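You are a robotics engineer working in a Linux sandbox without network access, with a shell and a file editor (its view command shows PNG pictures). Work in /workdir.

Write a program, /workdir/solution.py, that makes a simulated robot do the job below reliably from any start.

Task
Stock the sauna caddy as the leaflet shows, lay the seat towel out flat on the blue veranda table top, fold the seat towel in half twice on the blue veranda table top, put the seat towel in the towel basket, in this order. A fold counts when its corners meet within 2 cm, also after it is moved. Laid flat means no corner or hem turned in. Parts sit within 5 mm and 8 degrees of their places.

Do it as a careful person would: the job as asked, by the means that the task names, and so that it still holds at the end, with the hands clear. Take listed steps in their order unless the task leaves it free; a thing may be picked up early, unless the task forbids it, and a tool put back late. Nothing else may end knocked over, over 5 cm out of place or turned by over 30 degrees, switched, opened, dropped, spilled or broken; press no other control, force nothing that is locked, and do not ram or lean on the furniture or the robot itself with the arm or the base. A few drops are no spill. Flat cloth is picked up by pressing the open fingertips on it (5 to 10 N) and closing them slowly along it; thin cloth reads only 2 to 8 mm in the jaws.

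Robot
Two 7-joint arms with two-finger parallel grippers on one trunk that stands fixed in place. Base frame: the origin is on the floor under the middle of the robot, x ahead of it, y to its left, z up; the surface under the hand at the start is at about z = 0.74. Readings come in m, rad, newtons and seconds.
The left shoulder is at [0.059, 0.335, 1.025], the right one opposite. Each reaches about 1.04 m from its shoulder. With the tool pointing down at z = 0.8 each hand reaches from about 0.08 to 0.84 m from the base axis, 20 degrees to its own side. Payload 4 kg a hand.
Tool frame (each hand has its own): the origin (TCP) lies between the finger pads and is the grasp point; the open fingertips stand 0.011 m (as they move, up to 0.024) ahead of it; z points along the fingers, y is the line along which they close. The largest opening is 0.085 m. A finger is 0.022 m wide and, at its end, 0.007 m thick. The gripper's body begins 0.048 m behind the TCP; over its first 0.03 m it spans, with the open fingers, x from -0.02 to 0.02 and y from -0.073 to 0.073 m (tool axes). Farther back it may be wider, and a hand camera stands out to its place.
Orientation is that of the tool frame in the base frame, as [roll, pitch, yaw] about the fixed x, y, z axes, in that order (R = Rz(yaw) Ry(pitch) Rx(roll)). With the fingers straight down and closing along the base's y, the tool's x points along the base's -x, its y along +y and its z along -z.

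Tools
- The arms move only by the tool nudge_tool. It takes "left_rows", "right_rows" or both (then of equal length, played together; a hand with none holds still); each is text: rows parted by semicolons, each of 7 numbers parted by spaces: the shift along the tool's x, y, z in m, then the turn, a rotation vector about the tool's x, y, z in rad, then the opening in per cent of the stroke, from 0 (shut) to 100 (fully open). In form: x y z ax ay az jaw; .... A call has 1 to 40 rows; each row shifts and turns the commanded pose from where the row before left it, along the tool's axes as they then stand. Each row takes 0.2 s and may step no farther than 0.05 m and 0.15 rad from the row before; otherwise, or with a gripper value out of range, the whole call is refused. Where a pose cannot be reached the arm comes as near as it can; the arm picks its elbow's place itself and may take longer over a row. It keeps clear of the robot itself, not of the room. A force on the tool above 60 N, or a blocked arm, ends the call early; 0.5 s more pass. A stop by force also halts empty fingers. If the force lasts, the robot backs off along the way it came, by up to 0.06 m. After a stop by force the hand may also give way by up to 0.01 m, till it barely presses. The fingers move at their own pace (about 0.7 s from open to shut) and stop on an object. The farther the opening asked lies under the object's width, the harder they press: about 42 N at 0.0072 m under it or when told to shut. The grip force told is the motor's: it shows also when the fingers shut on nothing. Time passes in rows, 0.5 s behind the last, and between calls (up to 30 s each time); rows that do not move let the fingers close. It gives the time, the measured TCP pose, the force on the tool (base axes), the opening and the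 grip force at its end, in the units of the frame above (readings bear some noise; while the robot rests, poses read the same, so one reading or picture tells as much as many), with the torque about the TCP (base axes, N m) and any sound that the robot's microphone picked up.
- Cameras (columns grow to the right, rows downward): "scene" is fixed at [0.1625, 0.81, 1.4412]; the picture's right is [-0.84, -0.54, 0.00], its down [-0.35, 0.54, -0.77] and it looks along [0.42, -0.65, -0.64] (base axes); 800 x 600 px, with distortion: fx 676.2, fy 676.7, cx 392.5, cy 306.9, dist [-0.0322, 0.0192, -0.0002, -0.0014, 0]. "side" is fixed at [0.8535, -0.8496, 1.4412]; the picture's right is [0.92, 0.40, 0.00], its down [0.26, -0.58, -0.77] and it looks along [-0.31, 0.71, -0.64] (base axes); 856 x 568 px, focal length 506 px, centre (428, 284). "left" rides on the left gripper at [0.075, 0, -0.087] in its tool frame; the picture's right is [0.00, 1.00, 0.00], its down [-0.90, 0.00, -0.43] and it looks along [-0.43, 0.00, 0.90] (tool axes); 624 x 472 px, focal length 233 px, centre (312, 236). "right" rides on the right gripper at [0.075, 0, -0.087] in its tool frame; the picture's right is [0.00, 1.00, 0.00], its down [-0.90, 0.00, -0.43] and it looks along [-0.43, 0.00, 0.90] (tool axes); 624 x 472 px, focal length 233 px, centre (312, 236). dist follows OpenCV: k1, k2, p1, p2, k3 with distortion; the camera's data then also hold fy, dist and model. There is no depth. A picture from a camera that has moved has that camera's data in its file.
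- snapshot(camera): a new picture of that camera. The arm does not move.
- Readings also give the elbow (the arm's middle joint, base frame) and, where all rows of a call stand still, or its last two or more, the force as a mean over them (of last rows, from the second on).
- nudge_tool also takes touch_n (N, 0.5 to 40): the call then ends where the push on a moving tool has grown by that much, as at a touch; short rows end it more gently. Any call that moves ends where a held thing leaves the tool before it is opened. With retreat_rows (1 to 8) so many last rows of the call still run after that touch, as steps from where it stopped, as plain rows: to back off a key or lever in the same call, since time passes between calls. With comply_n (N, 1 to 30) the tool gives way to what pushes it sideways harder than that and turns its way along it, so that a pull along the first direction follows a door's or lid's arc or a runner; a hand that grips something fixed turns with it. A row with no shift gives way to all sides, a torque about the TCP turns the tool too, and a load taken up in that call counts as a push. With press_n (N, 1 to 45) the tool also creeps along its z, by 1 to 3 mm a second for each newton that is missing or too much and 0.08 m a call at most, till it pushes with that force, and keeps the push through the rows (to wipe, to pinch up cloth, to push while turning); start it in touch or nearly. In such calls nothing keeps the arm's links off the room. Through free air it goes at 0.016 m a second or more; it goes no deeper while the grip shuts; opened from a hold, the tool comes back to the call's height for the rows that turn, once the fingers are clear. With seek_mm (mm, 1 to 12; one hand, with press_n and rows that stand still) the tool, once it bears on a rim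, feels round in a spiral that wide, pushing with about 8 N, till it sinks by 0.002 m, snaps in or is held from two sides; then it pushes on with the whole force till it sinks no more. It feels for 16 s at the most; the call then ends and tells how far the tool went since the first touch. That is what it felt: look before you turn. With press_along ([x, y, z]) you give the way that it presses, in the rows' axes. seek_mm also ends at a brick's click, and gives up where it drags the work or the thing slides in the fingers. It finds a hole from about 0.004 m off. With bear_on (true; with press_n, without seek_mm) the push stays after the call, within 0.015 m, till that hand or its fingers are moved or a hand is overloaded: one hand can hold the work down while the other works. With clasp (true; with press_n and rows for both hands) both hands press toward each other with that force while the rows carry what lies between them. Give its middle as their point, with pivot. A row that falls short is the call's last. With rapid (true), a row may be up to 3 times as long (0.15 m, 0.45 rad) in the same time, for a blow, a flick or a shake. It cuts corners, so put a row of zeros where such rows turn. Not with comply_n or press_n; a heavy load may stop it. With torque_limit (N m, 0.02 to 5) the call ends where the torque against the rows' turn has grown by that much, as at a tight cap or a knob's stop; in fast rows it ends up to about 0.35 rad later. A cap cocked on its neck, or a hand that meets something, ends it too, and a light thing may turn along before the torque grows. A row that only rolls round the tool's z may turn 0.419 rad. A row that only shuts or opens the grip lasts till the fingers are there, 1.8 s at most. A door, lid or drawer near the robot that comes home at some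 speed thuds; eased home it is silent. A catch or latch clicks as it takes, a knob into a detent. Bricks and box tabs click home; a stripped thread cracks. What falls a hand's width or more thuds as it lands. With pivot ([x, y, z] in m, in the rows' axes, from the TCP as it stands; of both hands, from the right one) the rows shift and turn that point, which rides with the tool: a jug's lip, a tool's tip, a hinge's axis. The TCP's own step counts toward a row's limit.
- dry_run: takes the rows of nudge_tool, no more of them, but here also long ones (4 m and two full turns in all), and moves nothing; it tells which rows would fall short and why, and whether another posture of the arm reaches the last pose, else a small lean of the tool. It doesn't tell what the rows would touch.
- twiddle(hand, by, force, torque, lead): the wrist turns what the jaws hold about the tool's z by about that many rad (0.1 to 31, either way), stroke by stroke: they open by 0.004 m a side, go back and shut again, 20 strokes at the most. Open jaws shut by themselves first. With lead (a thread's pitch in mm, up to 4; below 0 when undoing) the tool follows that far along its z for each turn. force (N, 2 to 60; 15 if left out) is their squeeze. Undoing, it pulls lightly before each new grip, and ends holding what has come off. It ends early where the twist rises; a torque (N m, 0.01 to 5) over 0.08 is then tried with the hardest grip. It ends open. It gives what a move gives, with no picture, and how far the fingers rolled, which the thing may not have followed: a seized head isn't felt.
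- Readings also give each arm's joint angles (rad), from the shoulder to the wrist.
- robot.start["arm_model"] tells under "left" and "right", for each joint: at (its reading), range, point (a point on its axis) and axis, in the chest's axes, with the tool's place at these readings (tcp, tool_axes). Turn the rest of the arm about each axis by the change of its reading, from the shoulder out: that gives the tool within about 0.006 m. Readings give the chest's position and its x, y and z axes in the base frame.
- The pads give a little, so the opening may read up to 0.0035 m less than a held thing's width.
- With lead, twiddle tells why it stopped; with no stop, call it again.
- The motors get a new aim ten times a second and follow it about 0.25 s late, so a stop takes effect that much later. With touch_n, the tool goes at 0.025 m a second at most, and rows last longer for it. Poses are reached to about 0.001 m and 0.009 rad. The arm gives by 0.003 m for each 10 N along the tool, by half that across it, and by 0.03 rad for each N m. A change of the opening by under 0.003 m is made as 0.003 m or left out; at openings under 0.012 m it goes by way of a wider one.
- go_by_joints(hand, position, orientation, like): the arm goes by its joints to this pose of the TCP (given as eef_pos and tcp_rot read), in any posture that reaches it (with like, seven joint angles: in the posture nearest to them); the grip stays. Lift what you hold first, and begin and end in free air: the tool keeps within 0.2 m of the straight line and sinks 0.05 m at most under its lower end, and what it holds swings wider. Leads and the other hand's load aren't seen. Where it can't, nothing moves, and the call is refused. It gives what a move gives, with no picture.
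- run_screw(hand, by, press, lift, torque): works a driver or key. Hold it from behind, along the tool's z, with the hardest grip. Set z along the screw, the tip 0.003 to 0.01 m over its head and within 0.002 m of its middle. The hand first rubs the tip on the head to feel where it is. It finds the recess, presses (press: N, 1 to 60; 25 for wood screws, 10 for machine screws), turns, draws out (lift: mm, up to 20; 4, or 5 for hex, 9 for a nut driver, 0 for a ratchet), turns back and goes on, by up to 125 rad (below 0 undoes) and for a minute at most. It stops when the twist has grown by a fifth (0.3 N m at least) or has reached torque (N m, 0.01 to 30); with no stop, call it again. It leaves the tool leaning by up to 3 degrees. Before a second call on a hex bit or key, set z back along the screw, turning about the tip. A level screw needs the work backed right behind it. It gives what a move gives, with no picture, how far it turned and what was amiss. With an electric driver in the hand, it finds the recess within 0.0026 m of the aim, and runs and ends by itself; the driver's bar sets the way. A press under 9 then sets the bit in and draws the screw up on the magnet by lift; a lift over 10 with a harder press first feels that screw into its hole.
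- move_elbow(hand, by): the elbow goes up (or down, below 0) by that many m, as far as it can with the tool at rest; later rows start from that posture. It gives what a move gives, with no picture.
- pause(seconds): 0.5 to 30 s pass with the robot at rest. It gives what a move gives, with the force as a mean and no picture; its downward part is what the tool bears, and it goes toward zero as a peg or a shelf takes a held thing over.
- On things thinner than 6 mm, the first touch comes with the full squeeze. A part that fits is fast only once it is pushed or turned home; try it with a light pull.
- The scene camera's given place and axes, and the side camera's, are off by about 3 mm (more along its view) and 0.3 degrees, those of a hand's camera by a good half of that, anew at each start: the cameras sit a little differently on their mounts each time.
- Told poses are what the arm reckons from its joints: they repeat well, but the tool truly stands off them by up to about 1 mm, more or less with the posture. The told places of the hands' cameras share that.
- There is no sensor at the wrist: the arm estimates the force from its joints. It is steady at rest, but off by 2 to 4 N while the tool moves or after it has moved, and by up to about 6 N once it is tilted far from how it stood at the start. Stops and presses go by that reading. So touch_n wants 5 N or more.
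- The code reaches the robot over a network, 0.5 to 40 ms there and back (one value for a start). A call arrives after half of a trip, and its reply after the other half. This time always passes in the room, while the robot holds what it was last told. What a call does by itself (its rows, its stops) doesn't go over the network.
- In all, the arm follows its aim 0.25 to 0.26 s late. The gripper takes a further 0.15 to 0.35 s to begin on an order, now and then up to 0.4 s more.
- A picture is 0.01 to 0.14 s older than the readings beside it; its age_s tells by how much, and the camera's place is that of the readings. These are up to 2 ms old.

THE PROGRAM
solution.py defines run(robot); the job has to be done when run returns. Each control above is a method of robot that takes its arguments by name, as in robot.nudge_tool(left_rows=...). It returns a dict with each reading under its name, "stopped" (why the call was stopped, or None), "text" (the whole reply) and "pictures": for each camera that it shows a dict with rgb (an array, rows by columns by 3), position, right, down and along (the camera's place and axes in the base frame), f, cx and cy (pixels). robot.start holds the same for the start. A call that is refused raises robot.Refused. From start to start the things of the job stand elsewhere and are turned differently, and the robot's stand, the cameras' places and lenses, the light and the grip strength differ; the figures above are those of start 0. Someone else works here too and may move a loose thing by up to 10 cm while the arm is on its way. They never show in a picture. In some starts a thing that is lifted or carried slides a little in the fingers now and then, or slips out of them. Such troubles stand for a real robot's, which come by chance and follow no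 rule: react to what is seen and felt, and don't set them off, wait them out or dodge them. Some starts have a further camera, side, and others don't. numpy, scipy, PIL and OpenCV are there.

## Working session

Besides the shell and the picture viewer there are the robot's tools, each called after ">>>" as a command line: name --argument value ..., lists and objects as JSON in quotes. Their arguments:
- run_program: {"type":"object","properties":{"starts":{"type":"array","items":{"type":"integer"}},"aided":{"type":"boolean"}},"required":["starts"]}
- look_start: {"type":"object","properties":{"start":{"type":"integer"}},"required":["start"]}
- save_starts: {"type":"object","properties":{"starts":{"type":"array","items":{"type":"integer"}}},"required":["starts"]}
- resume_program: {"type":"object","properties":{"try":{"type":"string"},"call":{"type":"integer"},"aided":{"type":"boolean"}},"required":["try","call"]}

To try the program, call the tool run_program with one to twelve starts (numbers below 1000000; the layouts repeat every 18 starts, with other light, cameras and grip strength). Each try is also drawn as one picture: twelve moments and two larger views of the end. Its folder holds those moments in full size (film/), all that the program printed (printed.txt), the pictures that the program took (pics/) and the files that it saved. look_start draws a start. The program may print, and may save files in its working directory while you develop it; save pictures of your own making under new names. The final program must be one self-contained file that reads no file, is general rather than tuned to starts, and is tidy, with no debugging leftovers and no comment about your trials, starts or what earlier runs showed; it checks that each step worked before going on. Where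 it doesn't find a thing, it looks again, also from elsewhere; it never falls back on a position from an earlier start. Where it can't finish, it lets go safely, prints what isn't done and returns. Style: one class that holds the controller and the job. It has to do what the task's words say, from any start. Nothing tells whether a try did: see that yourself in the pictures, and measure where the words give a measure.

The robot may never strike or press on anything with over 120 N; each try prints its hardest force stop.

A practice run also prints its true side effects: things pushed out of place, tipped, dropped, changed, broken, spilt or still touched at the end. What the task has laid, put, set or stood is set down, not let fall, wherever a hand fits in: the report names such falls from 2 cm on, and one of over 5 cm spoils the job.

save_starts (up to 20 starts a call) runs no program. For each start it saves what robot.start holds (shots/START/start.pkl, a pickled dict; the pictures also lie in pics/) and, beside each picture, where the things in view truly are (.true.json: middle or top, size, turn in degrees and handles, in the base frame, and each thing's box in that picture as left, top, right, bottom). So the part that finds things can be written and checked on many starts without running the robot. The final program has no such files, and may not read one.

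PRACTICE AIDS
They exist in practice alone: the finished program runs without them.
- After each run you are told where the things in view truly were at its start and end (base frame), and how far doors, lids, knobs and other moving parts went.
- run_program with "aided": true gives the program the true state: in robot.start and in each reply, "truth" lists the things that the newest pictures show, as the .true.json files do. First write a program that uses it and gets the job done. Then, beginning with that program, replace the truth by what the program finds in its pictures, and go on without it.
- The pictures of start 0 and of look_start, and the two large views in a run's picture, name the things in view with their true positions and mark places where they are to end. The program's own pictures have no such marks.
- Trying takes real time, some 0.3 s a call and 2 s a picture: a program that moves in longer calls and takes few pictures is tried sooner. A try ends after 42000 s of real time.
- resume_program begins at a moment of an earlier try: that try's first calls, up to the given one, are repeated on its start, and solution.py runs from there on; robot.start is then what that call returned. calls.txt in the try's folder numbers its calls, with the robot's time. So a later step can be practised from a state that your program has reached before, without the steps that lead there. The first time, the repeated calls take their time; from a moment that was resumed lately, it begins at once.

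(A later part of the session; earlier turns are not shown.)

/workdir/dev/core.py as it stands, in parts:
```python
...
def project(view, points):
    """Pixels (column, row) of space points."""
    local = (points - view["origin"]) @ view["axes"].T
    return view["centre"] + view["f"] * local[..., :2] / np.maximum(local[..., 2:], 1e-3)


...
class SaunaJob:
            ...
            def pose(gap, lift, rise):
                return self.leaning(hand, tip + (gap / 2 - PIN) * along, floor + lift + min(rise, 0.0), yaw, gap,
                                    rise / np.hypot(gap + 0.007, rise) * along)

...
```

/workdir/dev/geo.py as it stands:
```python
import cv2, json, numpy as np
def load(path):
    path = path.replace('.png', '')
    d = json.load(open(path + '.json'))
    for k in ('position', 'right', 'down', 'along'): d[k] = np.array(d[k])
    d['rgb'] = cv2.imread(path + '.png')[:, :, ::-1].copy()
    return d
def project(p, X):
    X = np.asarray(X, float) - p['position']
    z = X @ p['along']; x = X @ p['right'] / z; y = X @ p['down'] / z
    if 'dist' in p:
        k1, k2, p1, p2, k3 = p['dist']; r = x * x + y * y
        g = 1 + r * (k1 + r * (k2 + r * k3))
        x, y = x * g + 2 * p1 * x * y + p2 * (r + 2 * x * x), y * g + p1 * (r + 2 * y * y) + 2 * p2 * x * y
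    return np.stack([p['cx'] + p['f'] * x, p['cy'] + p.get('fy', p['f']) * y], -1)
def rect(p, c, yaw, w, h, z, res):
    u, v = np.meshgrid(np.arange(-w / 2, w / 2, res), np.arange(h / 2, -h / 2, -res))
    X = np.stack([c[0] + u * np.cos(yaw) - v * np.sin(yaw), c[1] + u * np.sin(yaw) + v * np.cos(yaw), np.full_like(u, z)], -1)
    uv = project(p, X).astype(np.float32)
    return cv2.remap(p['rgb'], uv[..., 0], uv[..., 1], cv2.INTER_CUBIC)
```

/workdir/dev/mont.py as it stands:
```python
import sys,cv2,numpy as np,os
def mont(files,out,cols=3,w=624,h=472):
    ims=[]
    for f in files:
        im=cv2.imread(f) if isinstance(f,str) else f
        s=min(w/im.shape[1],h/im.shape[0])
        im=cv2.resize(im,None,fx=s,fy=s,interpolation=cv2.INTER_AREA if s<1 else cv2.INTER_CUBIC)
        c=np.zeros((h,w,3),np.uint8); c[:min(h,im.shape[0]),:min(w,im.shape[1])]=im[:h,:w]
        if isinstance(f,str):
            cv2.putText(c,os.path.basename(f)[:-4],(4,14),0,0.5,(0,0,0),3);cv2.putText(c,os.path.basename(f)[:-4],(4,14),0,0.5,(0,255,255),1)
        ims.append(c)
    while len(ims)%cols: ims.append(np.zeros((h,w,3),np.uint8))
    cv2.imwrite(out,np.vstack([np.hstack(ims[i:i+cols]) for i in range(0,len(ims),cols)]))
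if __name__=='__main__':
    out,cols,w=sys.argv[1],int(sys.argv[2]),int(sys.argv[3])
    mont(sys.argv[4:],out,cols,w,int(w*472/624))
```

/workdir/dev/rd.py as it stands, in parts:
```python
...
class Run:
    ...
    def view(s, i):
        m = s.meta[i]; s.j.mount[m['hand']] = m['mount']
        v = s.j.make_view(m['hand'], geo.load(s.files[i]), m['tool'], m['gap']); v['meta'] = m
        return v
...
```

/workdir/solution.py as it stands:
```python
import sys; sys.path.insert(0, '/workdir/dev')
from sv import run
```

View /workdir/v/a.png

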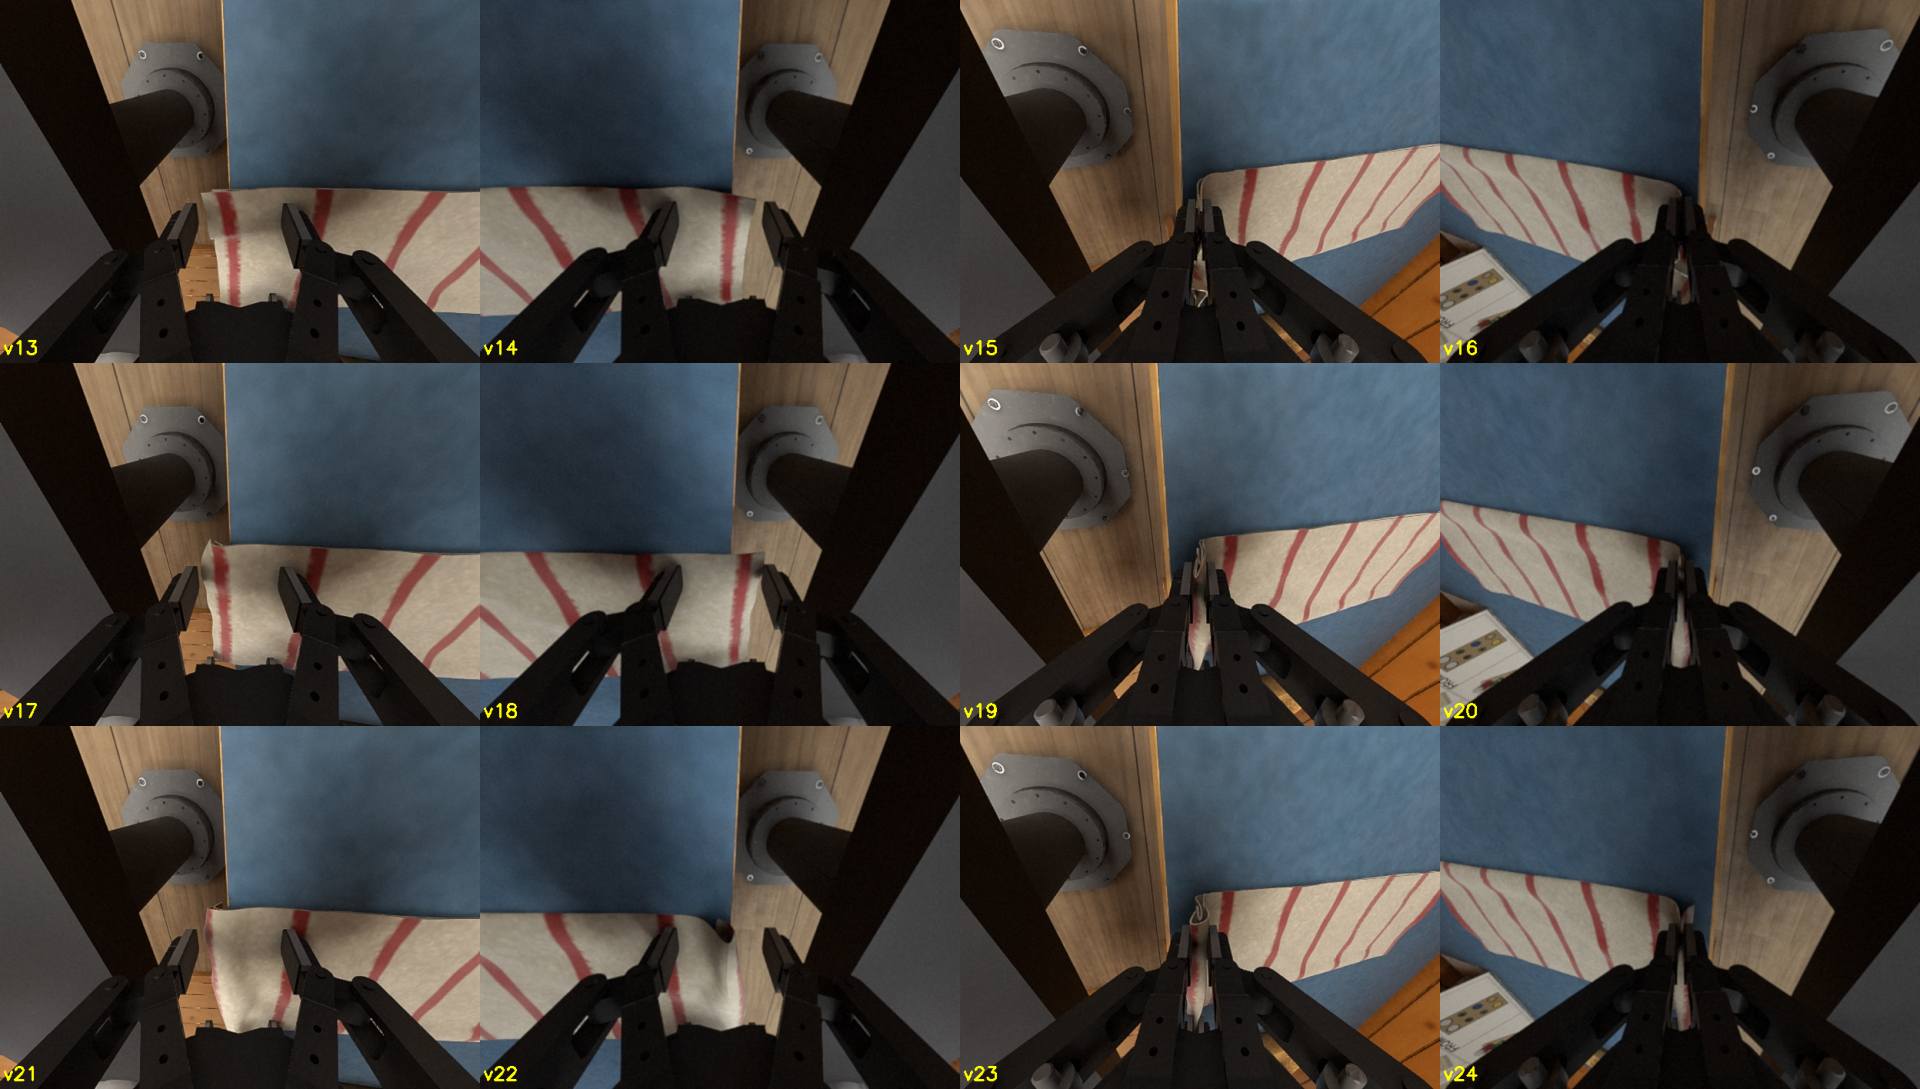

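```bash
cd /workdir && cat dev/j2.py && cat dev/whole.py && echo "dict(FROM='113_start58', DO='flat once again stow')" > dev/variants.txt && echo 0 > dev/count.txt && printf "import sys; sys.path.insert(0, '/workdir/dev')\nfrom j2 import run\n" > solution.py && sed -n 965,1000p dev/core.py
```

```text
"""steps from a resumed state"""
from whole import *
def main(j):
    k = counter(); v = VARIANTS[k % len(VARIANTS)]
    j.restore(v['FROM']); j.__dict__.update(v); j.note('VAR', v); corners = None
    for step in v['DO'].split():
        if corners is None and step != 'flat':
            j.park(*SIDE); cloth = j.see_towel(j.site)
            corners = j.lies_as(cloth, dict(again=HALF, stow=QUARTER).get(step, TOWEL), 0.06, 0.06)
        if step in ('flip', 'far', 'near', 'side'): j.spread(cloth, 0, step); corners = None
        if step == 'smooth': j.smooth(cloth, corners, 0.0); corners = None
        if step == 'look': corners = None
        if step in ('flat', 'once', 'again'):
            corners = j.lay_flat() if step == 'flat' else getattr(j, 'fold_' + step)(corners)
            if corners is None: return
        if step == 'stow': j.note('STOWED', j.stow(corners))
VARIANTS = eval(open('/workdir/dev/variants.txt').read())
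run = guard(main, W)
"""whole job with logs"""
from ex import *
import os
class W(R):
    LIMIT = 4200; INS = 0.03; PIN0 = 0.05; SPLAY = 0.3; LOW = 0.009
    STOPS = ()
    def stepwise(s, paths, **k):
        cuts = [0, *s.STOPS, 99]
        for a, b in zip(cuts, cuts[1:]):
            s.move({h: p[a:b] for h, p in paths.items()}, **k)
            if b < 99: s.true_corners('step %d' % b); s.note([(s.width(h), s.state[h + '_ft_force']) for h in paths]); s.peek(*paths)
    def inspect(s, tag):
        c = s.true_corners(tag)
        if tag != 'flat':
            d = cdist(c, c) + np.eye(4)
            s.note('==', tag, spread(c) if tag != 'half' else np.sort(np.round(1000 * d.min(1)))[::2])
        s.note('AT', tag, s.robot.n)
def main(j):
    j.work(); j.note('DONE', j.done)
run = guard(main, W)
        pose = self.plan_grip(part, hole, (grip.pitch,), 0.004)
        lifted = grip._replace(z=grip.z + TALLEST + 0.012 - TABLE)
        if pose is not None and self.go("left", lifted) and self.holds(part):
            pose = pose._replace(gap=grip.gap)
            if self.go("left", pose._replace(z=lifted.z), rest=1) and self.holds(part) and self.check_caddy():
                x, y = placed(self.caddy, part.hole)
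                self.go("left", pose._replace(x=x, y=y, z=pose.z + 0.035), rest=1)
                if self.holds(part) and self.check_caddy() and self.seat(part, pose):
                    self.let_go(part)
                    hole[:2] = placed(self.caddy, part.hole)
                    seen, support = locate_part([self.look("left")], part, hole, 0.006)
                    self.note("after", np.round((seen - hole) * 1000, 1), round(support, 2))
                    return support > 0.25
        if self.holds(part):
            self.go("left", self.goal["left"]._replace(z=lifted.z), lifted, grip._replace(z=grip.z + 0.02))
            self.go("left", grip._replace(z=grip.z - 0.004), touch_n=6)
        self.let_go(part)
        return False

    def stock_caddy(self):
        """Put the parts in their holes in the leaflet's order, looking anew after each setback."""
        for turn in range(10):
            if self.take_stock(turn):
                for part in PARTS[len(self.stocked):]:
                    if part not in self.loose or not self.stock(part):
                        self.note("SETBACK", part.name)
                        break
                    del self.loose[part]
                    self.stocked.append(part)
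                else:
                    return True
        return False

    # ---- seeing the towel ----

    def room(self, points):
```

>>> resume_program --try "113_start58" --call 213 --aided true

```text
start 58: the program ran to its end; ended at 356 s after 0 calls; force stops 0; side effects: none; picture: runs/129_start58/film.png
truly, at the start (base frame, m): sauna caddy middle [0.492, 0.472, 0.751], turned 64.0 degrees; brown scent bottle middle [0.674, 0.213, 0.785], turned 88.0 degrees; green scent bottle middle [0.622, 0.141, 0.785], turned -108.0 degrees; grey scent bottle middle [0.534, 0.16, 0.785], turned 113.0 degrees; foot balm pot middle [0.396, 0.123, 0.766], turned 169.0 degrees; round yellow soap middle [0.348, 0.047, 0.758], turned -174.0 degrees; round bath brush middle [0.362, 0.207, 0.773], turned -112.0 degrees; berry cordial can middle [0.523, 0.257, 0.786], turned -95.0 degrees; berry cordial can middle [0.642, 0.049, 0.786], turned -125.0 degrees; seat towel middle [0.446, -0.065, 0.759], its own corners [[0.456, 0.04, 0.741], [0.511, -0.108, 0.741], [0.392, -0.18, 0.742], [0.347, -0.013, 0.756]], 27% lying open; blue veranda table top top [0.62, 0.0, 0.74], turned -90.0 degrees; towel basket top [0.488, -0.379, 0.745], turned -107.0 degrees; towel basket middle [0.488, -0.379, 0.76], turned -107.0 degrees; sauna caddy leaflet middle [0.845, 0.383, 0.873], turned -89.0 degrees
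truly, at the end (base frame, m): sauna caddy middle [0.492, 0.472, 0.751], turned 64.0 degrees; brown scent bottle middle [0.438, 0.459, 0.793], turned 57.0 degrees; green scent bottle middle [0.467, 0.523, 0.793], turned -4.0 degrees; grey scent bottle middle [0.506, 0.426, 0.793], turned 113.0 degrees; foot balm pot middle [0.537, 0.488, 0.774], turned 168.0 degrees; round yellow soap middle [0.576, 0.392, 0.766], turned -174.0 degrees; round bath brush middle [0.606, 0.454, 0.781], turned -112.0 degrees; berry cordial can middle [0.369, 0.492, 0.794], turned -94.0 degrees; berry cordial can middle [0.399, 0.556, 0.794], turned 167.0 degrees; seat towel middle [0.495, 0.083, 0.741], its own corners [[0.323, 0.295, 0.741], [0.34, -0.134, 0.741], [0.667, -0.125, 0.741], [0.652, 0.298, 0.741]], 98% lying open; blue veranda table top top [0.62, 0.0, 0.74], turned -90.0 degrees; towel basket top [0.488, -0.379, 0.745], turned -107.0 degrees; towel basket middle [0.488, -0.379, 0.76], turned -107.0 degrees
```

```bash
cd /workdir && cut -c1-200 runs/129_start58/log.txt | sed -n 22,100p
```

```text
(no output)
```

```bash
cd /workdir && cat runs/129_start58/log.txt | tail; tail -5 runs/129_start58/printed.txt; echo "[dict(FROM='113_start58', DO='flat once again stow')]" > dev/variants.txt && echo 0 > dev/count.txt
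```

```text
[0 v-1 t356 r0] Traceback (most recent call last):
  File "/workdir/dev/res.py", line 38, in run
    try: fn(j)
         ~~^^^
  File "/workdir/dev/j2.py", line 4, in main
    k = counter(); v = VARIANTS[k % len(VARIANTS)]
                       ~~~~~~~~^^^^^^^^^^^^^^^^^^^
KeyError: 0
```

>>> resume_program --try "113_start58" --call 213 --aided true

```text
start 58: the program ran to its end; ended at 583 s after 136 calls; force stops 0; side effects: none; picture: runs/130_start58/film.png
truly, at the start (base frame, m): sauna caddy middle [0.492, 0.472, 0.751], turned 64.0 degrees; brown scent bottle middle [0.674, 0.213, 0.785], turned 88.0 degrees; green scent bottle middle [0.622, 0.141, 0.785], turned -108.0 degrees; grey scent bottle middle [0.534, 0.16, 0.785], turned 113.0 degrees; foot balm pot middle [0.396, 0.123, 0.766], turned 169.0 degrees; round yellow soap middle [0.348, 0.047, 0.758], turned -174.0 degrees; round bath brush middle [0.362, 0.207, 0.773], turned -112.0 degrees; berry cordial can middle [0.523, 0.257, 0.786], turned -95.0 degrees; berry cordial can middle [0.642, 0.049, 0.786], turned -125.0 degrees; seat towel middle [0.446, -0.065, 0.759], its own corners [[0.456, 0.04, 0.741], [0.511, -0.108, 0.741], [0.392, -0.18, 0.742], [0.347, -0.013, 0.756]], 27% lying open; blue veranda table top top [0.62, 0.0, 0.74], turned -90.0 degrees; towel basket top [0.488, -0.379, 0.745], turned -107.0 degrees; towel basket middle [0.488, -0.379, 0.76], turned -107.0 degrees; sauna caddy leaflet middle [0.845, 0.383, 0.873], turned -89.0 degrees
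truly, at the end (base frame, m): sauna caddy middle [0.492, 0.472, 0.751], turned 64.0 degrees; brown scent bottle middle [0.438, 0.459, 0.793], turned 57.0 degrees; green scent bottle middle [0.467, 0.523, 0.793], turned -4.0 degrees; grey scent bottle middle [0.506, 0.426, 0.793], turned 113.0 degrees; foot balm pot middle [0.537, 0.488, 0.774], turned 168.0 degrees; round yellow soap middle [0.576, 0.392, 0.766], turned -174.0 degrees; round bath brush middle [0.606, 0.454, 0.781], turned -112.0 degrees; berry cordial can middle [0.369, 0.492, 0.794], turned -94.0 degrees; berry cordial can middle [0.399, 0.556, 0.794], turned 167.0 degrees; seat towel middle [0.46, -0.374, 0.752], its own corners [[0.345, -0.433, 0.746], [0.355, -0.425, 0.748], [0.352, -0.427, 0.746], [0.351, -0.433, 0.75]], 24% lying open; blue veranda table top top [0.62, 0.0, 0.74], turned -90.0 degrees; towel basket top [0.488, -0.379, 0.745], turned -107.0 degrees; towel basket middle [0.488, -0.379, 0.76], turned -107.0 degrees
```

```bash
cd /workdir && cut -c1-200 runs/130_start58/log.txt | sed -n 8,100p
```

```text
[3 v0 t361 r3] sheet [ 2. -4. -1.  2.] stray 6.0 area 1.003
[3 v0 t361 r3] sheet [ 2. -4. -1.  2.] stray 6.0 area 1.003
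[4 v0 t361 r4] C flat [[323, 295, 0], [340, -134, 0], [667, -125, 0], [652, 298, 0]] 0.752
[4 v0 t361 r4] AT flat 4
[4 v0 t361 r4] STEP fold 1
[4 v0 t361 r4] seen [[323.0, 298.0], [340.0, -134.0], [667.0, -129.0], [655.0, 300.0]]
[9 v0 t372 r13] level left -0.0009
[10 v0 t374 r17] level right -0.0009
[12 v0 t376 r23] C pulled [[260, 292, 0], [262, -133, -3], [595, -138, 0], [595, 287, 0]] 0.749
[15 v2 t384 r44] scooped [0.0016, 0.0016] None
[16 v2 t384 r45] C scooped [[279, 283, 31], [273, -126, 29], [588, -143, 0], [594, 285, 0]] 0.772
[18 v4 t384 r47] aim [[261.0, 298.0], [261.0, -134.0], [587.0, -143.0], [593.0, 286.0]] [ 0.5689  0.0722  0.0114  1.5584  0.3901 -0.55    0.3   ]
[20 v4 t390 r71] C over [[517, 293, 101], [517, -148, 115], [591, -144, 0], [592, 283, 0]] 0.86
[22 v6 t390 r73] slip [[0.0, -3.0], [6.0, -6.0]]
[23 v6 t393 r84] lean 1.0 [0.0016, 0.0016] [ 0.5689  0.0722  0.0114  1.5584  0.3901 -0.55    0.3   ]
[24 v6 t393 r85] C down [[576, 290, 15], [579, -152, 26], [593, -143, 0], [592, 283, 0]] 0.774
[29 v8 t396 r97] C let right [[575, 290, 16], [596, -140, 6], [593, -142, 0], [592, 283, 0]] 0.772
[32 v8 t399 r105] C let left [[589, 289, 1], [596, -140, 6], [593, -142, 0], [592, 283, 0]] 0.759
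[36 v10 t404 r109] HOME left [-0.885, 0.703, -1.906, 1.536, 0.686, 1.81, 2.018]
[37 v10 t408 r112] HOME right [-0.929, 0.607, -1.794, 1.522, 0.6, 1.74, 2.143]
[40 v11 t414 r116] T round open 0.49 top 0.759 [[0.589, 0.289, 0.742], [0.596, -0.14, 0.747], [0.593, -0.142, 0.741], [0.592, 0.283, 0.741]]
[41 v11 t414 r117] C half [[589, 289, 1], [596, -140, 6], [593, -142, 0], [592, 283, 0]] 0.759
[41 v11 t414 r117] == half [7. 7.]
[41 v11 t414 r117] AT half 41
[41 v11 t414 r117] sheet [-1. -7.  5.  5.] stray 8.0 area 1.014
[41 v11 t414 r117] STEP turn 0.0
[46 v11 t424 r125] level left 0.0004
[47 v11 t426 r131] level right 0.0002
[52 v12 t442 r166] T round open 0.51 top 0.758 [[0.28, 0.073, 0.743], [0.709, 0.084, 0.746], [0.712, 0.081, 0.741], [0.286, 0.075, 0.741]]
[52 v12 t442 r166] sheet [ 7.  3. -1. -3.] stray 5.2 area 1.02
[53 v12 t442 r167] C half [[280, 73, 2], [709, 84, 5], [712, 81, 0], [286, 75, 0]] 0.758
[53 v12 t442 r167] == half [7. 7.]
[53 v12 t442 r167] AT half 53
[53 v12 t442 r167] STEP fold 2
[53 v12 t442 r167] seen [[287.0, -84.0], [717.0, -81.0], [716.0, 84.0], [286.0, 81.0]]
[58 v12 t460 r180] level left -0.0022
[59 v12 t462 r187] level right -0.0033
[61 v12 t464 r194] C pulled [[254, 74, 1], [688, 83, 6], [692, 80, 2], [261, 74, 0]] 0.759
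[64 v14 t469 r214] scooped [0.0023, 0.0029] None
[65 v14 t469 r215] C scooped [[270, 83, 37], [674, 71, 6], [677, 68, 1], [274, 75, 25]] 0.778
[67 v16 t469 r217] aim [[259.0, -84.0], [689.0, -84.0], [689.0, 81.0], [259.0, 81.0]] [ 0.665  -0.0016  0.0138  1.5708  0.1292 -0.55    0.3   ]
[69 v16 t474 r240] C over [[598, 90, 154], [674, 71, 6], [677, 68, 1], [594, 80, 146]] 0.905
[71 v18 t474 r241] slip [[-10.0, -10.0], [-15.0, -14.0]]
[72 v18 t477 r251] lean 1.0 [0.0023, 0.0029] [ 0.6371 -0.0141  0.0138  1.5055  0.1292 -0.55    0.3   ]
[73 v18 t477 r252] C down [[652, 77, 38], [674, 71, 6], [677, 67, 3], [647, 67, 32]] 0.792
[78 v20 t480 r264] C let right [[653, 82, 36], [675, 72, 5], [679, 67, 4], [648, 72, 29]] 0.785
[81 v20 t483 r271] C let left [[680, 82, 8], [675, 73, 4], [679, 69, 0], [674, 75, 11]] 0.762
[85 v22 t493 r277] HOME right [-1.004, 0.353, -1.501, 1.525, 0.351, 1.585, 2.456]
[88 v23 t499 r280] T round open 0.25 top 0.762 [[0.68, 0.082, 0.749], [0.675, 0.073, 0.745], [0.679, 0.069, 0.741], [0.674, 0.075, 0.752]]
[89 v23 t499 r281] C quarter [[680, 82, 8], [675, 73, 4], [679, 69, 0], [674, 75, 11]] 0.762
[89 v23 t499 r281] == quarter 15
[89 v23 t499 r281] AT quarter 89
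[89 v23 t499 r281] sheet [13.  2. -9.  2.] stray 15.3 area 1.032
[89 v23 t499 r281] STEP stow
[92 v24 t504 r284] basket now [ 1. -1. -1.] 0.87
[95 v24 t510 r290] level right -0.0003
[99 v25 t524 r315] T round open 0.26 top 0.763 [[0.335, -0.096, 0.749], [0.341, -0.087, 0.745], [0.336, -0.083, 0.741], [0.34, -0.089, 0.753]]
[100 v25 t524 r316] C moved [[335, -96, 8], [341, -87, 4], [336, -83, 0], [340, -89, 12]] 0.763
[100 v25 t524 r316] == moved 15
[100 v25 t524 r316] AT moved 100
[100 v25 t524 r316] sheet [-5.  3. 14.  4.] stray 16.1 area 1.05
[100 v25 t524 r316] seen [[331.0, -85.0], [546.0, -80.0], [541.0, 85.0], [326.0, 79.0]]
[105 v25 t542 r327] level left -0.0072
[106 v25 t544 r332] level right -0.0043
[108 v25 t546 r340] C pulled [[262, -95, 7], [265, -86, 5], [260, -82, 0], [270, -87, 14]] 0.762
[111 v27 t552 r361] scooped [0.0081, 0.0065] None
[112 v27 t552 r362] C scooped [[272, -90, 42], [276, -84, 23], [275, -83, 22], [273, -85, 43]] 0.786
[116 v29 t559 r402] C hung [[570, -493, 288], [575, -489, 272], [575, -488, 272], [578, -488, 292]] 1.033
[120 v31 t564 r426] C down [[372, -437, 47], [382, -433, 34], [381, -432, 34], [378, -433, 54]] 0.798
[125 v33 t567 r442] C let left [[371, -437, 47], [381, -433, 34], [381, -432, 33], [378, -433, 54]] 0.797
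[128 v33 t570 r451] C let right [[345, -431, 6], [356, -424, 8], [353, -427, 5], [361, -436, 48]] 0.798
[135 v36 t583 r463] T round open 0.24 top 0.778 [[0.345, -0.433, 0.746], [0.355, -0.425, 0.748], [0.352, -0.427, 0.746], [0.351, -0.433, 0.75]]
[135 v36 t583 r463] sheet [ 10.   5. -24.   0.] stray 13.5 area 0.989
[136 v36 t583 r464] C stowed [[345, -433, 5], [355, -425, 7], [352, -427, 5], [351, -433, 9]] 0.778
[136 v36 t583 r464] == stowed 12
[136 v36 t583 r464] AT stowed 136
[136 v36 t583 r464] STOWED True
```

```bash
cd /workdir && python3 dev/rd.py runs/130_start58 4 480 15 16 24 25 28 29 30 31 32 34 35 36
```

```text
(no output)
```

View /workdir/v/a.png

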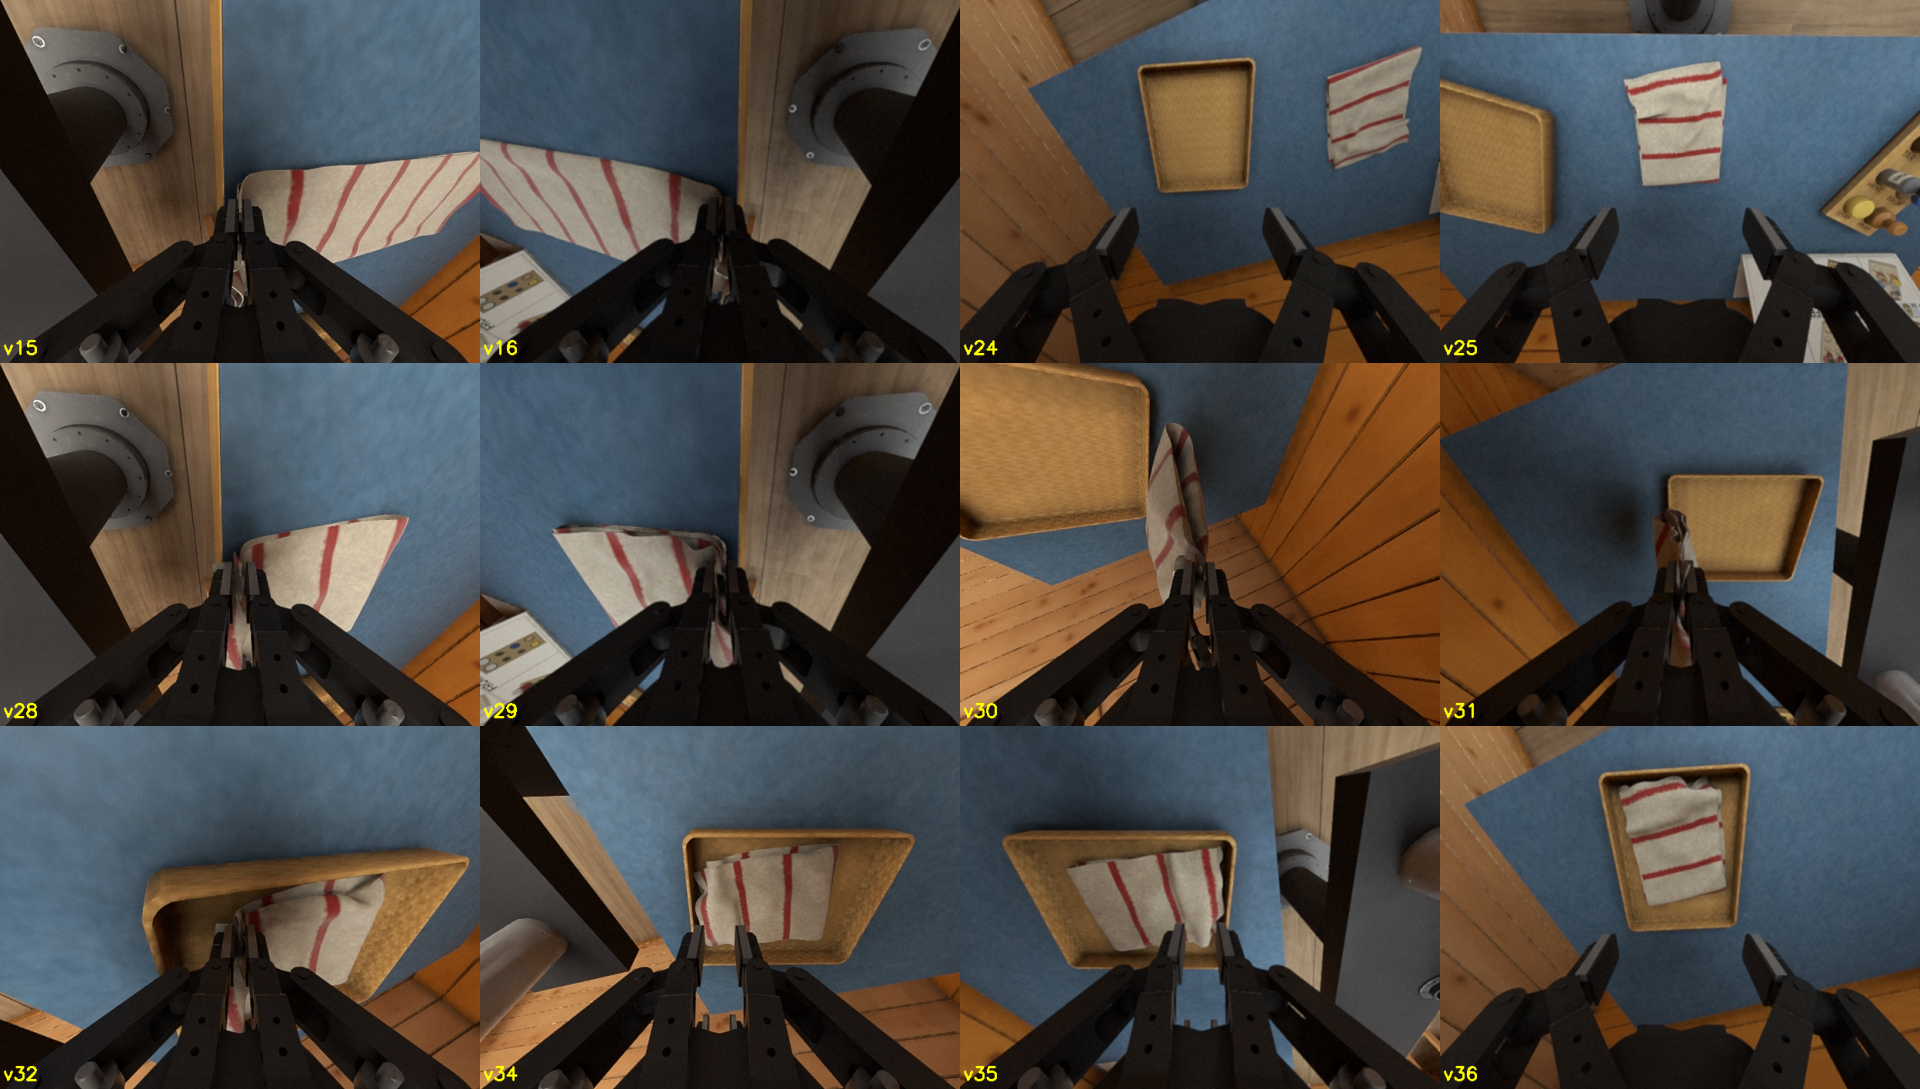

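```bash
cd /workdir && cat dev/sp.py; ls runs/127_start74; for d in runs/127_start74 runs/127_start83 runs/113_start71 runs/084_start32; do echo == $d; grep -v "found\|hover\|caddy \[" $d/log.txt | cut -c1-160 | head -24; done
```

```text
"""outline errors against true spread"""
import sys, glob, re
rows = []
for d in sorted(sum((glob.glob(f'/workdir/runs/{a}_*') for a in sys.argv[2:]), [])):
    L = open(d + '/log.txt').read().split('\n')
    for i, l in enumerate(L):
        m = re.search(r'== (\w+) (.*)', l)
        if m and m[1] in sys.argv[1].split(','):
            sh = [x for x in L[i - 2:i + 3] if ' sheet ' in x]
            if sh: rows.append((m[1], max(map(float, re.findall(r'\d+', m[2]))), d[-11:-8] + d[-3:], m[2], sh[0].split('sheet ')[1], L[i - 1].split('] ', 1)[1].split(' ', 2)[2].replace(', ', ',') if m[1] != 'half' else ''))
for r in sorted(rows): print(*r[2:])
calls.txt
film
film.png
log.txt
pics
printed.txt
solution.py
views.pkl
== runs/127_start74
[19 v7 t29 r59] calibrated [0.4591 0.4515 5.0216] 0.9979757085020243 [ 1.2139 -0.616   0.8477  1.7224 -0.0327 -3.7641]
[24 v8 t52 r139] shut 0.0507 16.8
[31 v10 t61 r151] down (0, 0) [ 0.2  0.3 -0.4]
[34 v11 t63 r154] after [0.5 0.5 0. ] 0.55
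[39 v12 t72 r163] shut 0.0507 16.5
  [40] STOP stopped in row 3 (left hand): the held thing left the tool; the commanded pose is now the measured one
[41 v12 t74 r166] SETBACK second can
[53 v17 t97 r211] SETBACK second can
[64 v22 t126 r255] SETBACK second can
[75 v27 t155 r298] SETBACK second can
[86 v32 t183 r341] SETBACK second can
[97 v37 t210 r381] SETBACK second can
[108 v42 t238 r422] SETBACK second can
[119 v47 t265 r461] SETBACK second can
[130 v52 t291 r499] SETBACK second can
[141 v57 t317 r535] SETBACK second can
[141 v57 t317 r535] STOCKED 0
[143 v57 t332 r546] DONE 0
== runs/127_start83
[19 v7 t28 r38] calibrated [0.5171 0.4316 4.7373] 0.9808959156785244 [ 0.4338 -0.6141 -1.64   -0.8058  1.9557 -3.4913]
[24 v8 t54 r133] shut 0.0508 19.5
  [25] STOP stopped in row 3 (left hand): the held thing left the tool; the commanded pose is now the measured one
[26 v8 t56 r136] SETBACK first can
[43 v14 t102 r204] shut 0.0508 20.0
  [44] STOP stopped in row 3 (left hand): the held thing left the tool; the commanded pose is now the measured one
[45 v14 t104 r207] SETBACK first can
  [46] !! left hand out of reach, approached as far as the arm can: row 3 (row 3: joint 4 at its end (1 is at the shoulder); short by 0.026 m and 0.0 rad)
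[62 v20 t147 r270] shut 0.0508 19.6
[69 v22 t158 r285] down (0, 0) [ 0.4 -0.6 -0.1]
[72 v23 t160 r287] after [0.2 1.  0. ] 0.54
[72 v23 t160 r287] SETBACK second can
[84 v28 t176 r323] SETBACK second can
[95 v33 t206 r369] SETBACK second can
[106 v38 t236 r411] SETBACK second can
[117 v43 t265 r452] SETBACK second can
[128 v48 t292 r489] SETBACK second can
[139 v53 t317 r526] SETBACK second can
[150 v58 t343 r562] SETBACK second can
[150 v58 t343 r562] STOCKED 0
[152 v58 t358 r575] DONE 0
== runs/113_start71
[18 v7 t42 r43] calibrated [0.5249 0.5876 5.5507] 1.0 [ 0.0479  0.4306 -0.5023 -1.7615 -3.0428 -6.0633]
[23 v8 t63 r113] shut 0.0507 20.6
  [25] STOP stopped in row 3 (left hand): the held thing left the tool; the commanded pose is now the measured one
[26 v8 t67 r117] SETBACK first can
[43 v14 t109 r164] shut 0.0504 20.8
[50 v16 t118 r176] down (0, 0) [-0.1 -0.6  2.4]
[53 v17 t120 r179] after [ 0.  -2.5  0. ] 0.52
[53 v17 t120 r179] SETBACK second can
[70 v23 t154 r218] shut 0.0473 0.0
[72 v23 t157 r219] SETBACK second can
[84 v28 t172 r247] SETBACK second can
[95 v33 t200 r285] SETBACK second can
[106 v38 t225 r318] SETBACK second can
[117 v43 t251 r353] SETBACK second can
[128 v48 t279 r389] SETBACK second can
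[139 v53 t304 r424] SETBACK second can
[150 v58 t331 r462] SETBACK second can
[150 v58 t331 r462] STOCKED 0
[152 v58 t349 r474] DONE 0
== runs/084_start32
[0 v-1 t0 r0] VAR {'ALTERNATE': True, 'INSET2': 0.07}
[19 v7 t43 r60] calibrated [0.5201 0.5034 4.8799] 0.9947368421052631 [ 1.8104 -2.7292  0.2593  0.4463  0.7501 -3.7017]
[24 v8 t60 r110] shut 0.0507 18.1
[31 v10 t69 r125] down (0, 0) [ 1.   0.2 24.7]
[33 v10 t71 r129] down (0.002, 0) [ 0.3  0.1 25.4]
[35 v10 t73 r133] down (-0.002, 0) [-0.5 -0.5 24.5]
[37 v10 t75 r137] down (0, 0.002) [ 0.5  1.3 24.5]
[39 v10 t78 r141] down (0, -0.002) [ 0.9 -1.2 24.6]
[41 v10 t80 r145] down (0.004, 0) [ 0.   1.  25.5]
[43 v10 t82 r149] down (-0.004, 0) [-2.1 -0.8 24.1]
[47 v10 t89 r160] SETBACK first can
[64 v16 t132 r227] shut 0.0507 18.3
[71 v18 t141 r242] down (0, 0) [0.3 0.2 0. ]
[74 v19 t143 r245] after [-0.2  0.8  0. ] 0.56
[79 v20 t152 r256] shut 0.0507 18.2
[86 v22 t162 r274] down (0, 0) [-0.5 -0.4 -0.5]
[89 v23 t165 r279] after [0.  0.2 0. ] 0.6
[89 v23 t165 r279] SETBACK green bottle
[101 v28 t181 r313] SETBACK green bottle
[112 v33 t204 r352] SETBACK green bottle
[123 v38 t228 r390] SETBACK green bottle
[134 v43 t250 r431] SETBACK green bottle
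[145 v48 t273 r467] SETBACK green bottle
[156 v53 t296 r500] SETBACK green bottle
```

```bash
cd /workdir && cat dev/res.py dev/devjob.py; sed -n 1,60p dev/ex.py
```

```text
"""set a job up for a resumed try"""
from devjob import *
import re
class R(Dev):
    DEPTH=0.002; INSET=0.012; GAP=0.04; ROUNDS=6; FOLD_GAP=0.04
    def restore(s, run):
        log = open(f'/workdir/runs/{run}/log.txt').read(); f = lambda t: np.array(t.split(), float)
        m = re.findall(r'calibrated \[(.*?)\] \S+ \[(.*?)\]', log)[-1]
        s.caddy = f(m[0]); s.mount['left'] = f(m[1]) / 1000
        s.leaflet = f(re.findall(r'leaflet \[(.*?)\]', log)[-1]); s.basket = f(re.findall(r'basket \[(.*?)\]', log)[-1])
        s.front = float(re.findall(r'front ([\d.]+)', log)[-1]); s.site = f(re.findall(r'site \[(.*?)\]', log)[-1])
        s.stocked = list(PARTS)
        s.note('calibrated', s.caddy, 1, s.mount['left'] * 1000); s.note('leaflet', s.leaflet); s.note('front', s.front, 'basket', s.basket); s.note('site', s.site); s.note('STOCKED')
        for h in SIDE:
            s.goal[h] = s.goal[h]._replace(yaw=s.wrist_yaw(h, s.goal[h], s.goal[h].yaw)[0])
    def truth(s):
        return (s.things('seat towel') or [None])[0]
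    def tell(s, tag):
        t = s.truth()
        if t: s.note('T', tag, 'open', t['lies_open'], 'top', t['top_z'], t['own_corners'])
    def true_corners(s, tag=None):
        s.robot.snapshot(camera='scene')
        c = np.array(s.truth()['own_corners'])
        if tag: s.note('C', tag, np.round((c - (0, 0, 0.741)) * 1000).astype(int).tolist(), s.truth()['top_z'])
        return c
    def peek(s, *hands):
        for h in hands: s.look(h)
    def side(s, place, way=(0.0, 1.0), hand='right', lean=0.55, lift=0.05):
        way = np.array(way); old = s.goal[hand]
        yaw = s.wrist_yaw(hand, place, bearing(way))[0]
        s.go(hand, s.leaning(hand, place, 0.13, yaw, STROKE), s.leaning(hand, place, lift, yaw, STROKE, lean * way), rest=2); s.look(hand)
        s.go(hand, s.leaning(hand, place, 0.13, yaw, STROKE))
    def scene(s):
        s.robot.snapshot(camera='scene')
def guard(fn, cls=R):
    def run(robot):
        j = cls(robot)
        try: fn(j)
        except Exception: j.note(traceback.format_exc())
        finally: j.save()
    return run
import sys, pickle, time, json, traceback
sys.path.insert(0, '/workdir/dev')
from core import *
import core
np.set_printoptions(suppress=True, linewidth=200, precision=4)
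NAMES = {'first can': 'berry cordial can', 'second can': 'berry cordial can', 'green bottle': 'green scent bottle', 'brown bottle': 'brown scent bottle',
         'grey bottle': 'grey scent bottle', 'balm pot': 'foot balm pot', 'soap': 'round yellow soap', 'brush': 'round bath brush'}

def watchdog(limit):
    """Ends a practice try that takes too long."""
    import threading, os, signal, faulthandler
    def late(*a): raise TimeoutError('watchdog')
    try:
        signal.signal(signal.SIGALRM, late); signal.alarm(int(limit))
    except ValueError:
        pass
    t = threading.Timer(limit + 120, lambda: os._exit(3)); t.daemon = True; t.start()

class Spy:
    """Logs every call of the robot."""
    def __init__(s, robot):
        s._r = robot; s.start = robot.start; s.Refused = robot.Refused; s.n = 0; s.truth = robot.start.get('truth'); s.t = robot.start.get('t', 0)
        s.f = open('log.txt', 'w', buffering=1); s.t0 = time.time()
    def __getattr__(s, name):
        fn = getattr(s._r, name)
        def call(**kw):
            r = fn(**kw); s.n += 1
            if r.get('truth') and (name == 'snapshot' or not s.truth): s.truth = r['truth']
            s.t = r.get('t', s.t)
            if r.get('stopped') and 'as much as was asked' not in r['stopped']: print(f'  [{s.n}] STOP', r['stopped'][:200], file=s.f)
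            for l in r['text'].split('\n'):
                if name != 'dry_run' and any(k in l for k in ('out of reach', 'sound', 'heard', 'thud', 'click')): print(f'  [{s.n}] !!', l[:200], file=s.f)
            return r
        return call

class Dev(SaunaJob):
    LIMIT = 3300
    def __init__(s, robot):
        s.views = []; watchdog(s.LIMIT)
        super().__init__(Spy(robot))
    def note(s, *a):
        print(f'[{s.robot.n} v{len(s.views) - 1} t{s.robot.t:.0f} r{time.time() - s.robot.t0:.0f}]', *a, file=s.robot.f)
    def look(s, hand):
        v = super().look(hand)
        s.views.append(dict(hand=hand, tool=v['tool'], gap=s.width(hand), truth=s.robot.truth, mount=s.mount[hand].copy(), n=s.robot.n, goal=dict(s.goal),
                            tools={h: s.tool(h) for h in SIDE}, by=sys._getframe(1).f_code.co_name))
        v['index'] = len(s.views) - 1; s.save()
        return v
    def save(s):
        pickle.dump(s.views, open('views.pkl', 'wb'))
    def things(s, name):
        return [t for t in s.robot.truth if t['name'] == name] if s.robot.truth else []
from res import *
def counter():
    import fcntl
    with open('/workdir/dev/count.txt', 'r+') as f:
        fcntl.flock(f, fcntl.LOCK_EX); k = int(f.read()); f.seek(0); f.truncate(); f.write(str(k + 1)); f.flush()
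    return k
def squeeze(j, poses, final, depth=0.0035, drift=(0.0, 0.0), touch=True):
    """press and close to a final gap"""
    closing = {}
    for hand, pose in poses.items():
        if touch: j.go(hand, pose._replace(z=pose.z - 0.008), touch_n=6)
        level = j.tool(hand)[0][2] - depth if touch else pose.z
        gaps = np.linspace(pose.gap, final, 2 + int((pose.gap - final) / 0.0055))
        sag = np.array([tip_reach(g) for g in gaps]); levels = level + 0.85 * np.r_[0, sag[:-1] - sag[0]]
        shut = np.r_[0, pose.gap - gaps[:-1]]
        closing[hand] = [pose._replace(x=pose.x + 0.001 * (k % 2) + drift[0] * d, y=pose.y + drift[1] * d, z=z, gap=gap) for k, (z, gap, d) in enumerate(zip(levels, gaps, shut))]
    j.move(closing, rest=3)
    j.note('squeeze', round(final, 3), [(j.width(h), j.state[h + '_ft_force'][2]) for h in poses])
    return {h: p[-1] for h, p in closing.items()}
def ease(j, last, top=0.02):
    j.move({h: [p._replace(z=p.z + rise) for rise in np.geomspace(0.0015, top, 9)] for h, p in last.items()}, rest=1)
    j.note('eased', [j.width(h) for h in last])
def pressed(j, poses, final, force=7, drift=0.0):
    """touch, then close under a steady push"""
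    for hand, pose in poses.items(): j.go(hand, pose._replace(z=pose.z - 0.008), touch_n=6)
    gap = next(iter(poses.values())).gap
    gaps = np.r_[np.linspace(gap, final, 2 + int((gap - final) / 0.007)), final, final]
    j.state = j.robot.nudge_tool(**{h + '_rows': '; '.join(f'{0.001 * (-1) ** k} 0 0 0 0 0 {100 * g / STROKE:.1f}' for k, g in enumerate(gaps)) for h in poses}, press_n=force)
    j.note('pressed', final, [(j.width(h), j.state[h + '_ft_force'][2]) for h in poses])
    for h in poses: j.resync(h); j.goal[h] = j.goal[h]._replace(gap=final)
    return {h: j.goal[h] for h in poses}
def leaned(j, hold, gap, lean):
    """hands at a hold, leaning toward -y about the fingertips"""
    out = {}
    for h, p in j.hands_at(hold, gap).items():
        q = p._replace(roll=lean * np.sign(np.cos(p.yaw))); shift = tip_reach(gap) * (tool_axes(p)[:, 2] - tool_axes(q)[:, 2])
        out[h] = Pose(*(q[:3] + shift + (gap / 2 + 0.007) * abs(np.sin(lean)) * UP), *q[3:])
    return out
def along(j, steps, **k):
    P = [leaned(j, *s) for s in steps]; j.hold = steps[-1][0]
    return j.move({h: [p[h] for p in P] for h in SIDE}, **k)
def tilted_at(j, hold, gap, tilt):
    """hands at a hold with the fingers pointing a little along the horizontal vector tilt (its length is the angle)"""
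    out = {}
    for h, p in j.hands_at(hold, gap).items():
        a = np.linalg.norm(tilt); axes = Rotation.from_rotvec(np.cross(-UP, raised(tilt, 0.0))).as_matrix() @ tool_axes(p)
        yaw, pitch, roll = Rotation.from_matrix(axes * [-1, 1, -1]).as_euler('ZYX')
        low = lambda A: np.abs(A[2, :2]) @ (0.011, gap / 2 + 0.007)
        shift = tip_reach(gap) * (tool_axes(p)[:, 2] - axes[:, 2]) + (low(axes) - low(tool_axes(p))) * UP
        out[h] = Pose(*(p[:3] + shift), p.yaw + wrap(yaw - p.yaw), -pitch, roll, gap)
    return out
def path(j, steps, **k):
    P = [tilted_at(j, *s) for s in steps]; j.hold = steps[-1][0]
    return j.move({h: [p[h] for p in P] for h in SIDE}, **k)
def spread(c):
    return int(1000 * cdist(c, c).max())
def quarter(j, tag):
    corners = j.lies_as(j.see_towel(j.site, 1.0), np.array(TOWEL) / 2, 0.06, 0.07); j.note('==', tag, spread(j.true_corners(tag))); return corners
def edge_pinch(j, a, b, inward, d, tilt, inset=0.014, beyond=0.012, depth=0.0035):
    """a: right end, b: left end"""
```

```bash
cd /workdir; cat > dev/sl.py <<'E'
import glob, re
n = 0
for f in sorted(glob.glob('/workdir/runs/*/log.txt')):
    L = open(f).read().split('STOCKED')[0].split('\n'); part = None; ev = []; force = None
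    if not any('hover' in l for l in L): continue
    n += 1
    for l in L:
        m = re.search(r'hover ([a-z ]+) \[(.*?)\]', l)
        if m: part = m[1]; pose = m[2].split()
        m = re.search(r'shut \S+ (\S+)', l)
        if m: force = m[1]
        if 'left the tool' in l: ev.append(f'OUT {part} F{force} p{pose[4]} ' + re.search(r'row \d+', l)[0])
        m = re.search(r'down \(0, 0\) \[(.*?)\]', l)
        if m and float(m[1].split()[2]) > 2: ev.append(f'slid {part} F{force} {m[1].split()[2]}')
    if ev: print(f.split('/')[3], ev)
print(n)
E
python3 dev/sl.py
```

```text
006_start1 ['OUT brown bottle F20.4 p0. row 3']
006_start13 ['OUT grey bottle F19.3 p0. row 3']
009_start1 ['slid brown bottle F19.1 4.1']
009_start6 ['OUT green bottle F21.7 p0. row 3', 'OUT green bottle F21.3 p0. row 3']
011_start1 ['slid green bottle F18.9 4.1', 'slid balm pot F18.5 3.9']
011_start6 ['OUT first can F17.6 p0. row 3']
012_start15 ['slid soap F18.0 8.8']
012_start17 ['slid first can F16.9 3.9', 'slid grey bottle F21.4 4.2']
012_start6 ['slid balm pot F20.0 3.6']
056_start1 ['slid second can F18.8 6.6']
056_start15 ['slid second can F18.8 2.3', 'OUT grey bottle F19.0 p0. row 3', 'slid soap F18.4 3.8']
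056_start6 ['slid grey bottle F21.8 4.4']
084_start27 ['OUT balm pot F18.3 p0. row 3', 'slid grey bottle F21.8 2.6']
084_start32 ['slid first can F18.1 24.7']
093_start36 ['slid balm pot F19.2 3.5']
093_start40 ['slid balm pot F17.1 13.5', 'slid brush F18.7 3.4']
093_start51 ['OUT grey bottle F17.3 p0. row 3']
093_start52 ['slid second can F16.7 4.7']
113_start55 ['slid second can F20.4 3.4', 'slid brown bottle F20.3 3.5']
113_start59 ['slid first can F5.8 3.2']
113_start68 ['slid brown bottle F18.7 4.1', 'OUT soap F19.3 p0. row 6']
113_start71 ['OUT first can F20.6 p0. row 3', 'slid first can F20.8 2.4']
127_start72 ['slid brush F16.7 2.8']
127_start74 ['OUT second can F16.5 p0. row 3']
127_start83 ['OUT first can F19.5 p0. row 3', 'OUT first can F20.0 p0. row 3']
105
```

```bash
cd /workdir && cat > dev/ly.py <<'E'
from rd import *
ims = []
for name, first in (('127_start74', 13), ('127_start83', 24), ('113_start71', 24), ('084_start32', 24)):
    r = Run(name)
    for i in range(first, first + 5):
        v = r.view(i)
        T = [t for m in r.meta[first:first + 5] for t in m['truth'] if ('can' in t['name'] or 'bottle' in t['name']) and t['middle'][2] < 0.775]
        if i == first: print(name, T[0], T[-1]['middle'])
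        c = project(v, np.array(T[0]['middle'])).astype(int)
        im = cv2.copyMakeBorder(cv2.imread(r.files[i]), 200, 200, 200, 200, cv2.BORDER_CONSTANT); c = np.clip(c, -100, (700, 550)) + 200
        ims.append(cv2.resize(im[c[1] - 45:c[1] + 45, c[0] - 45:c[0] + 45], (300, 300), interpolation=cv2.INTER_CUBIC))
mont(ims, '/workdir/v/a.png', 5, 300, 300)
E
cd dev && python3 ly.py
```

```text
Traceback (most recent call last):
  File "/workdir/dev/ly.py", line 7, in <module>
    T = [t for m in r.meta[first:first + 5] for t in m['truth'] if ('can' in t['name'] or 'bottle' in t['name']) and t['middle'][2] < 0.775]
                                                                                                                     ~^^^^^^^^^^
KeyError: 'middle'
```

```bash
cd /workdir/dev && sed -i "s/if ('can' in t\['name'\] or 'bottle' in t\['name'\]) and/if ('can' in t['name'] or 'bottle' in t['name']) and 'middle' in t and/" ly.py && python3 ly.py
```

```text
Traceback (most recent call last):
  File "/workdir/dev/ly.py", line 8, in <module>
    if i == first: print(name, T[0], T[-1]['middle'])
                               ~^^^
IndexError: list index out of range
```

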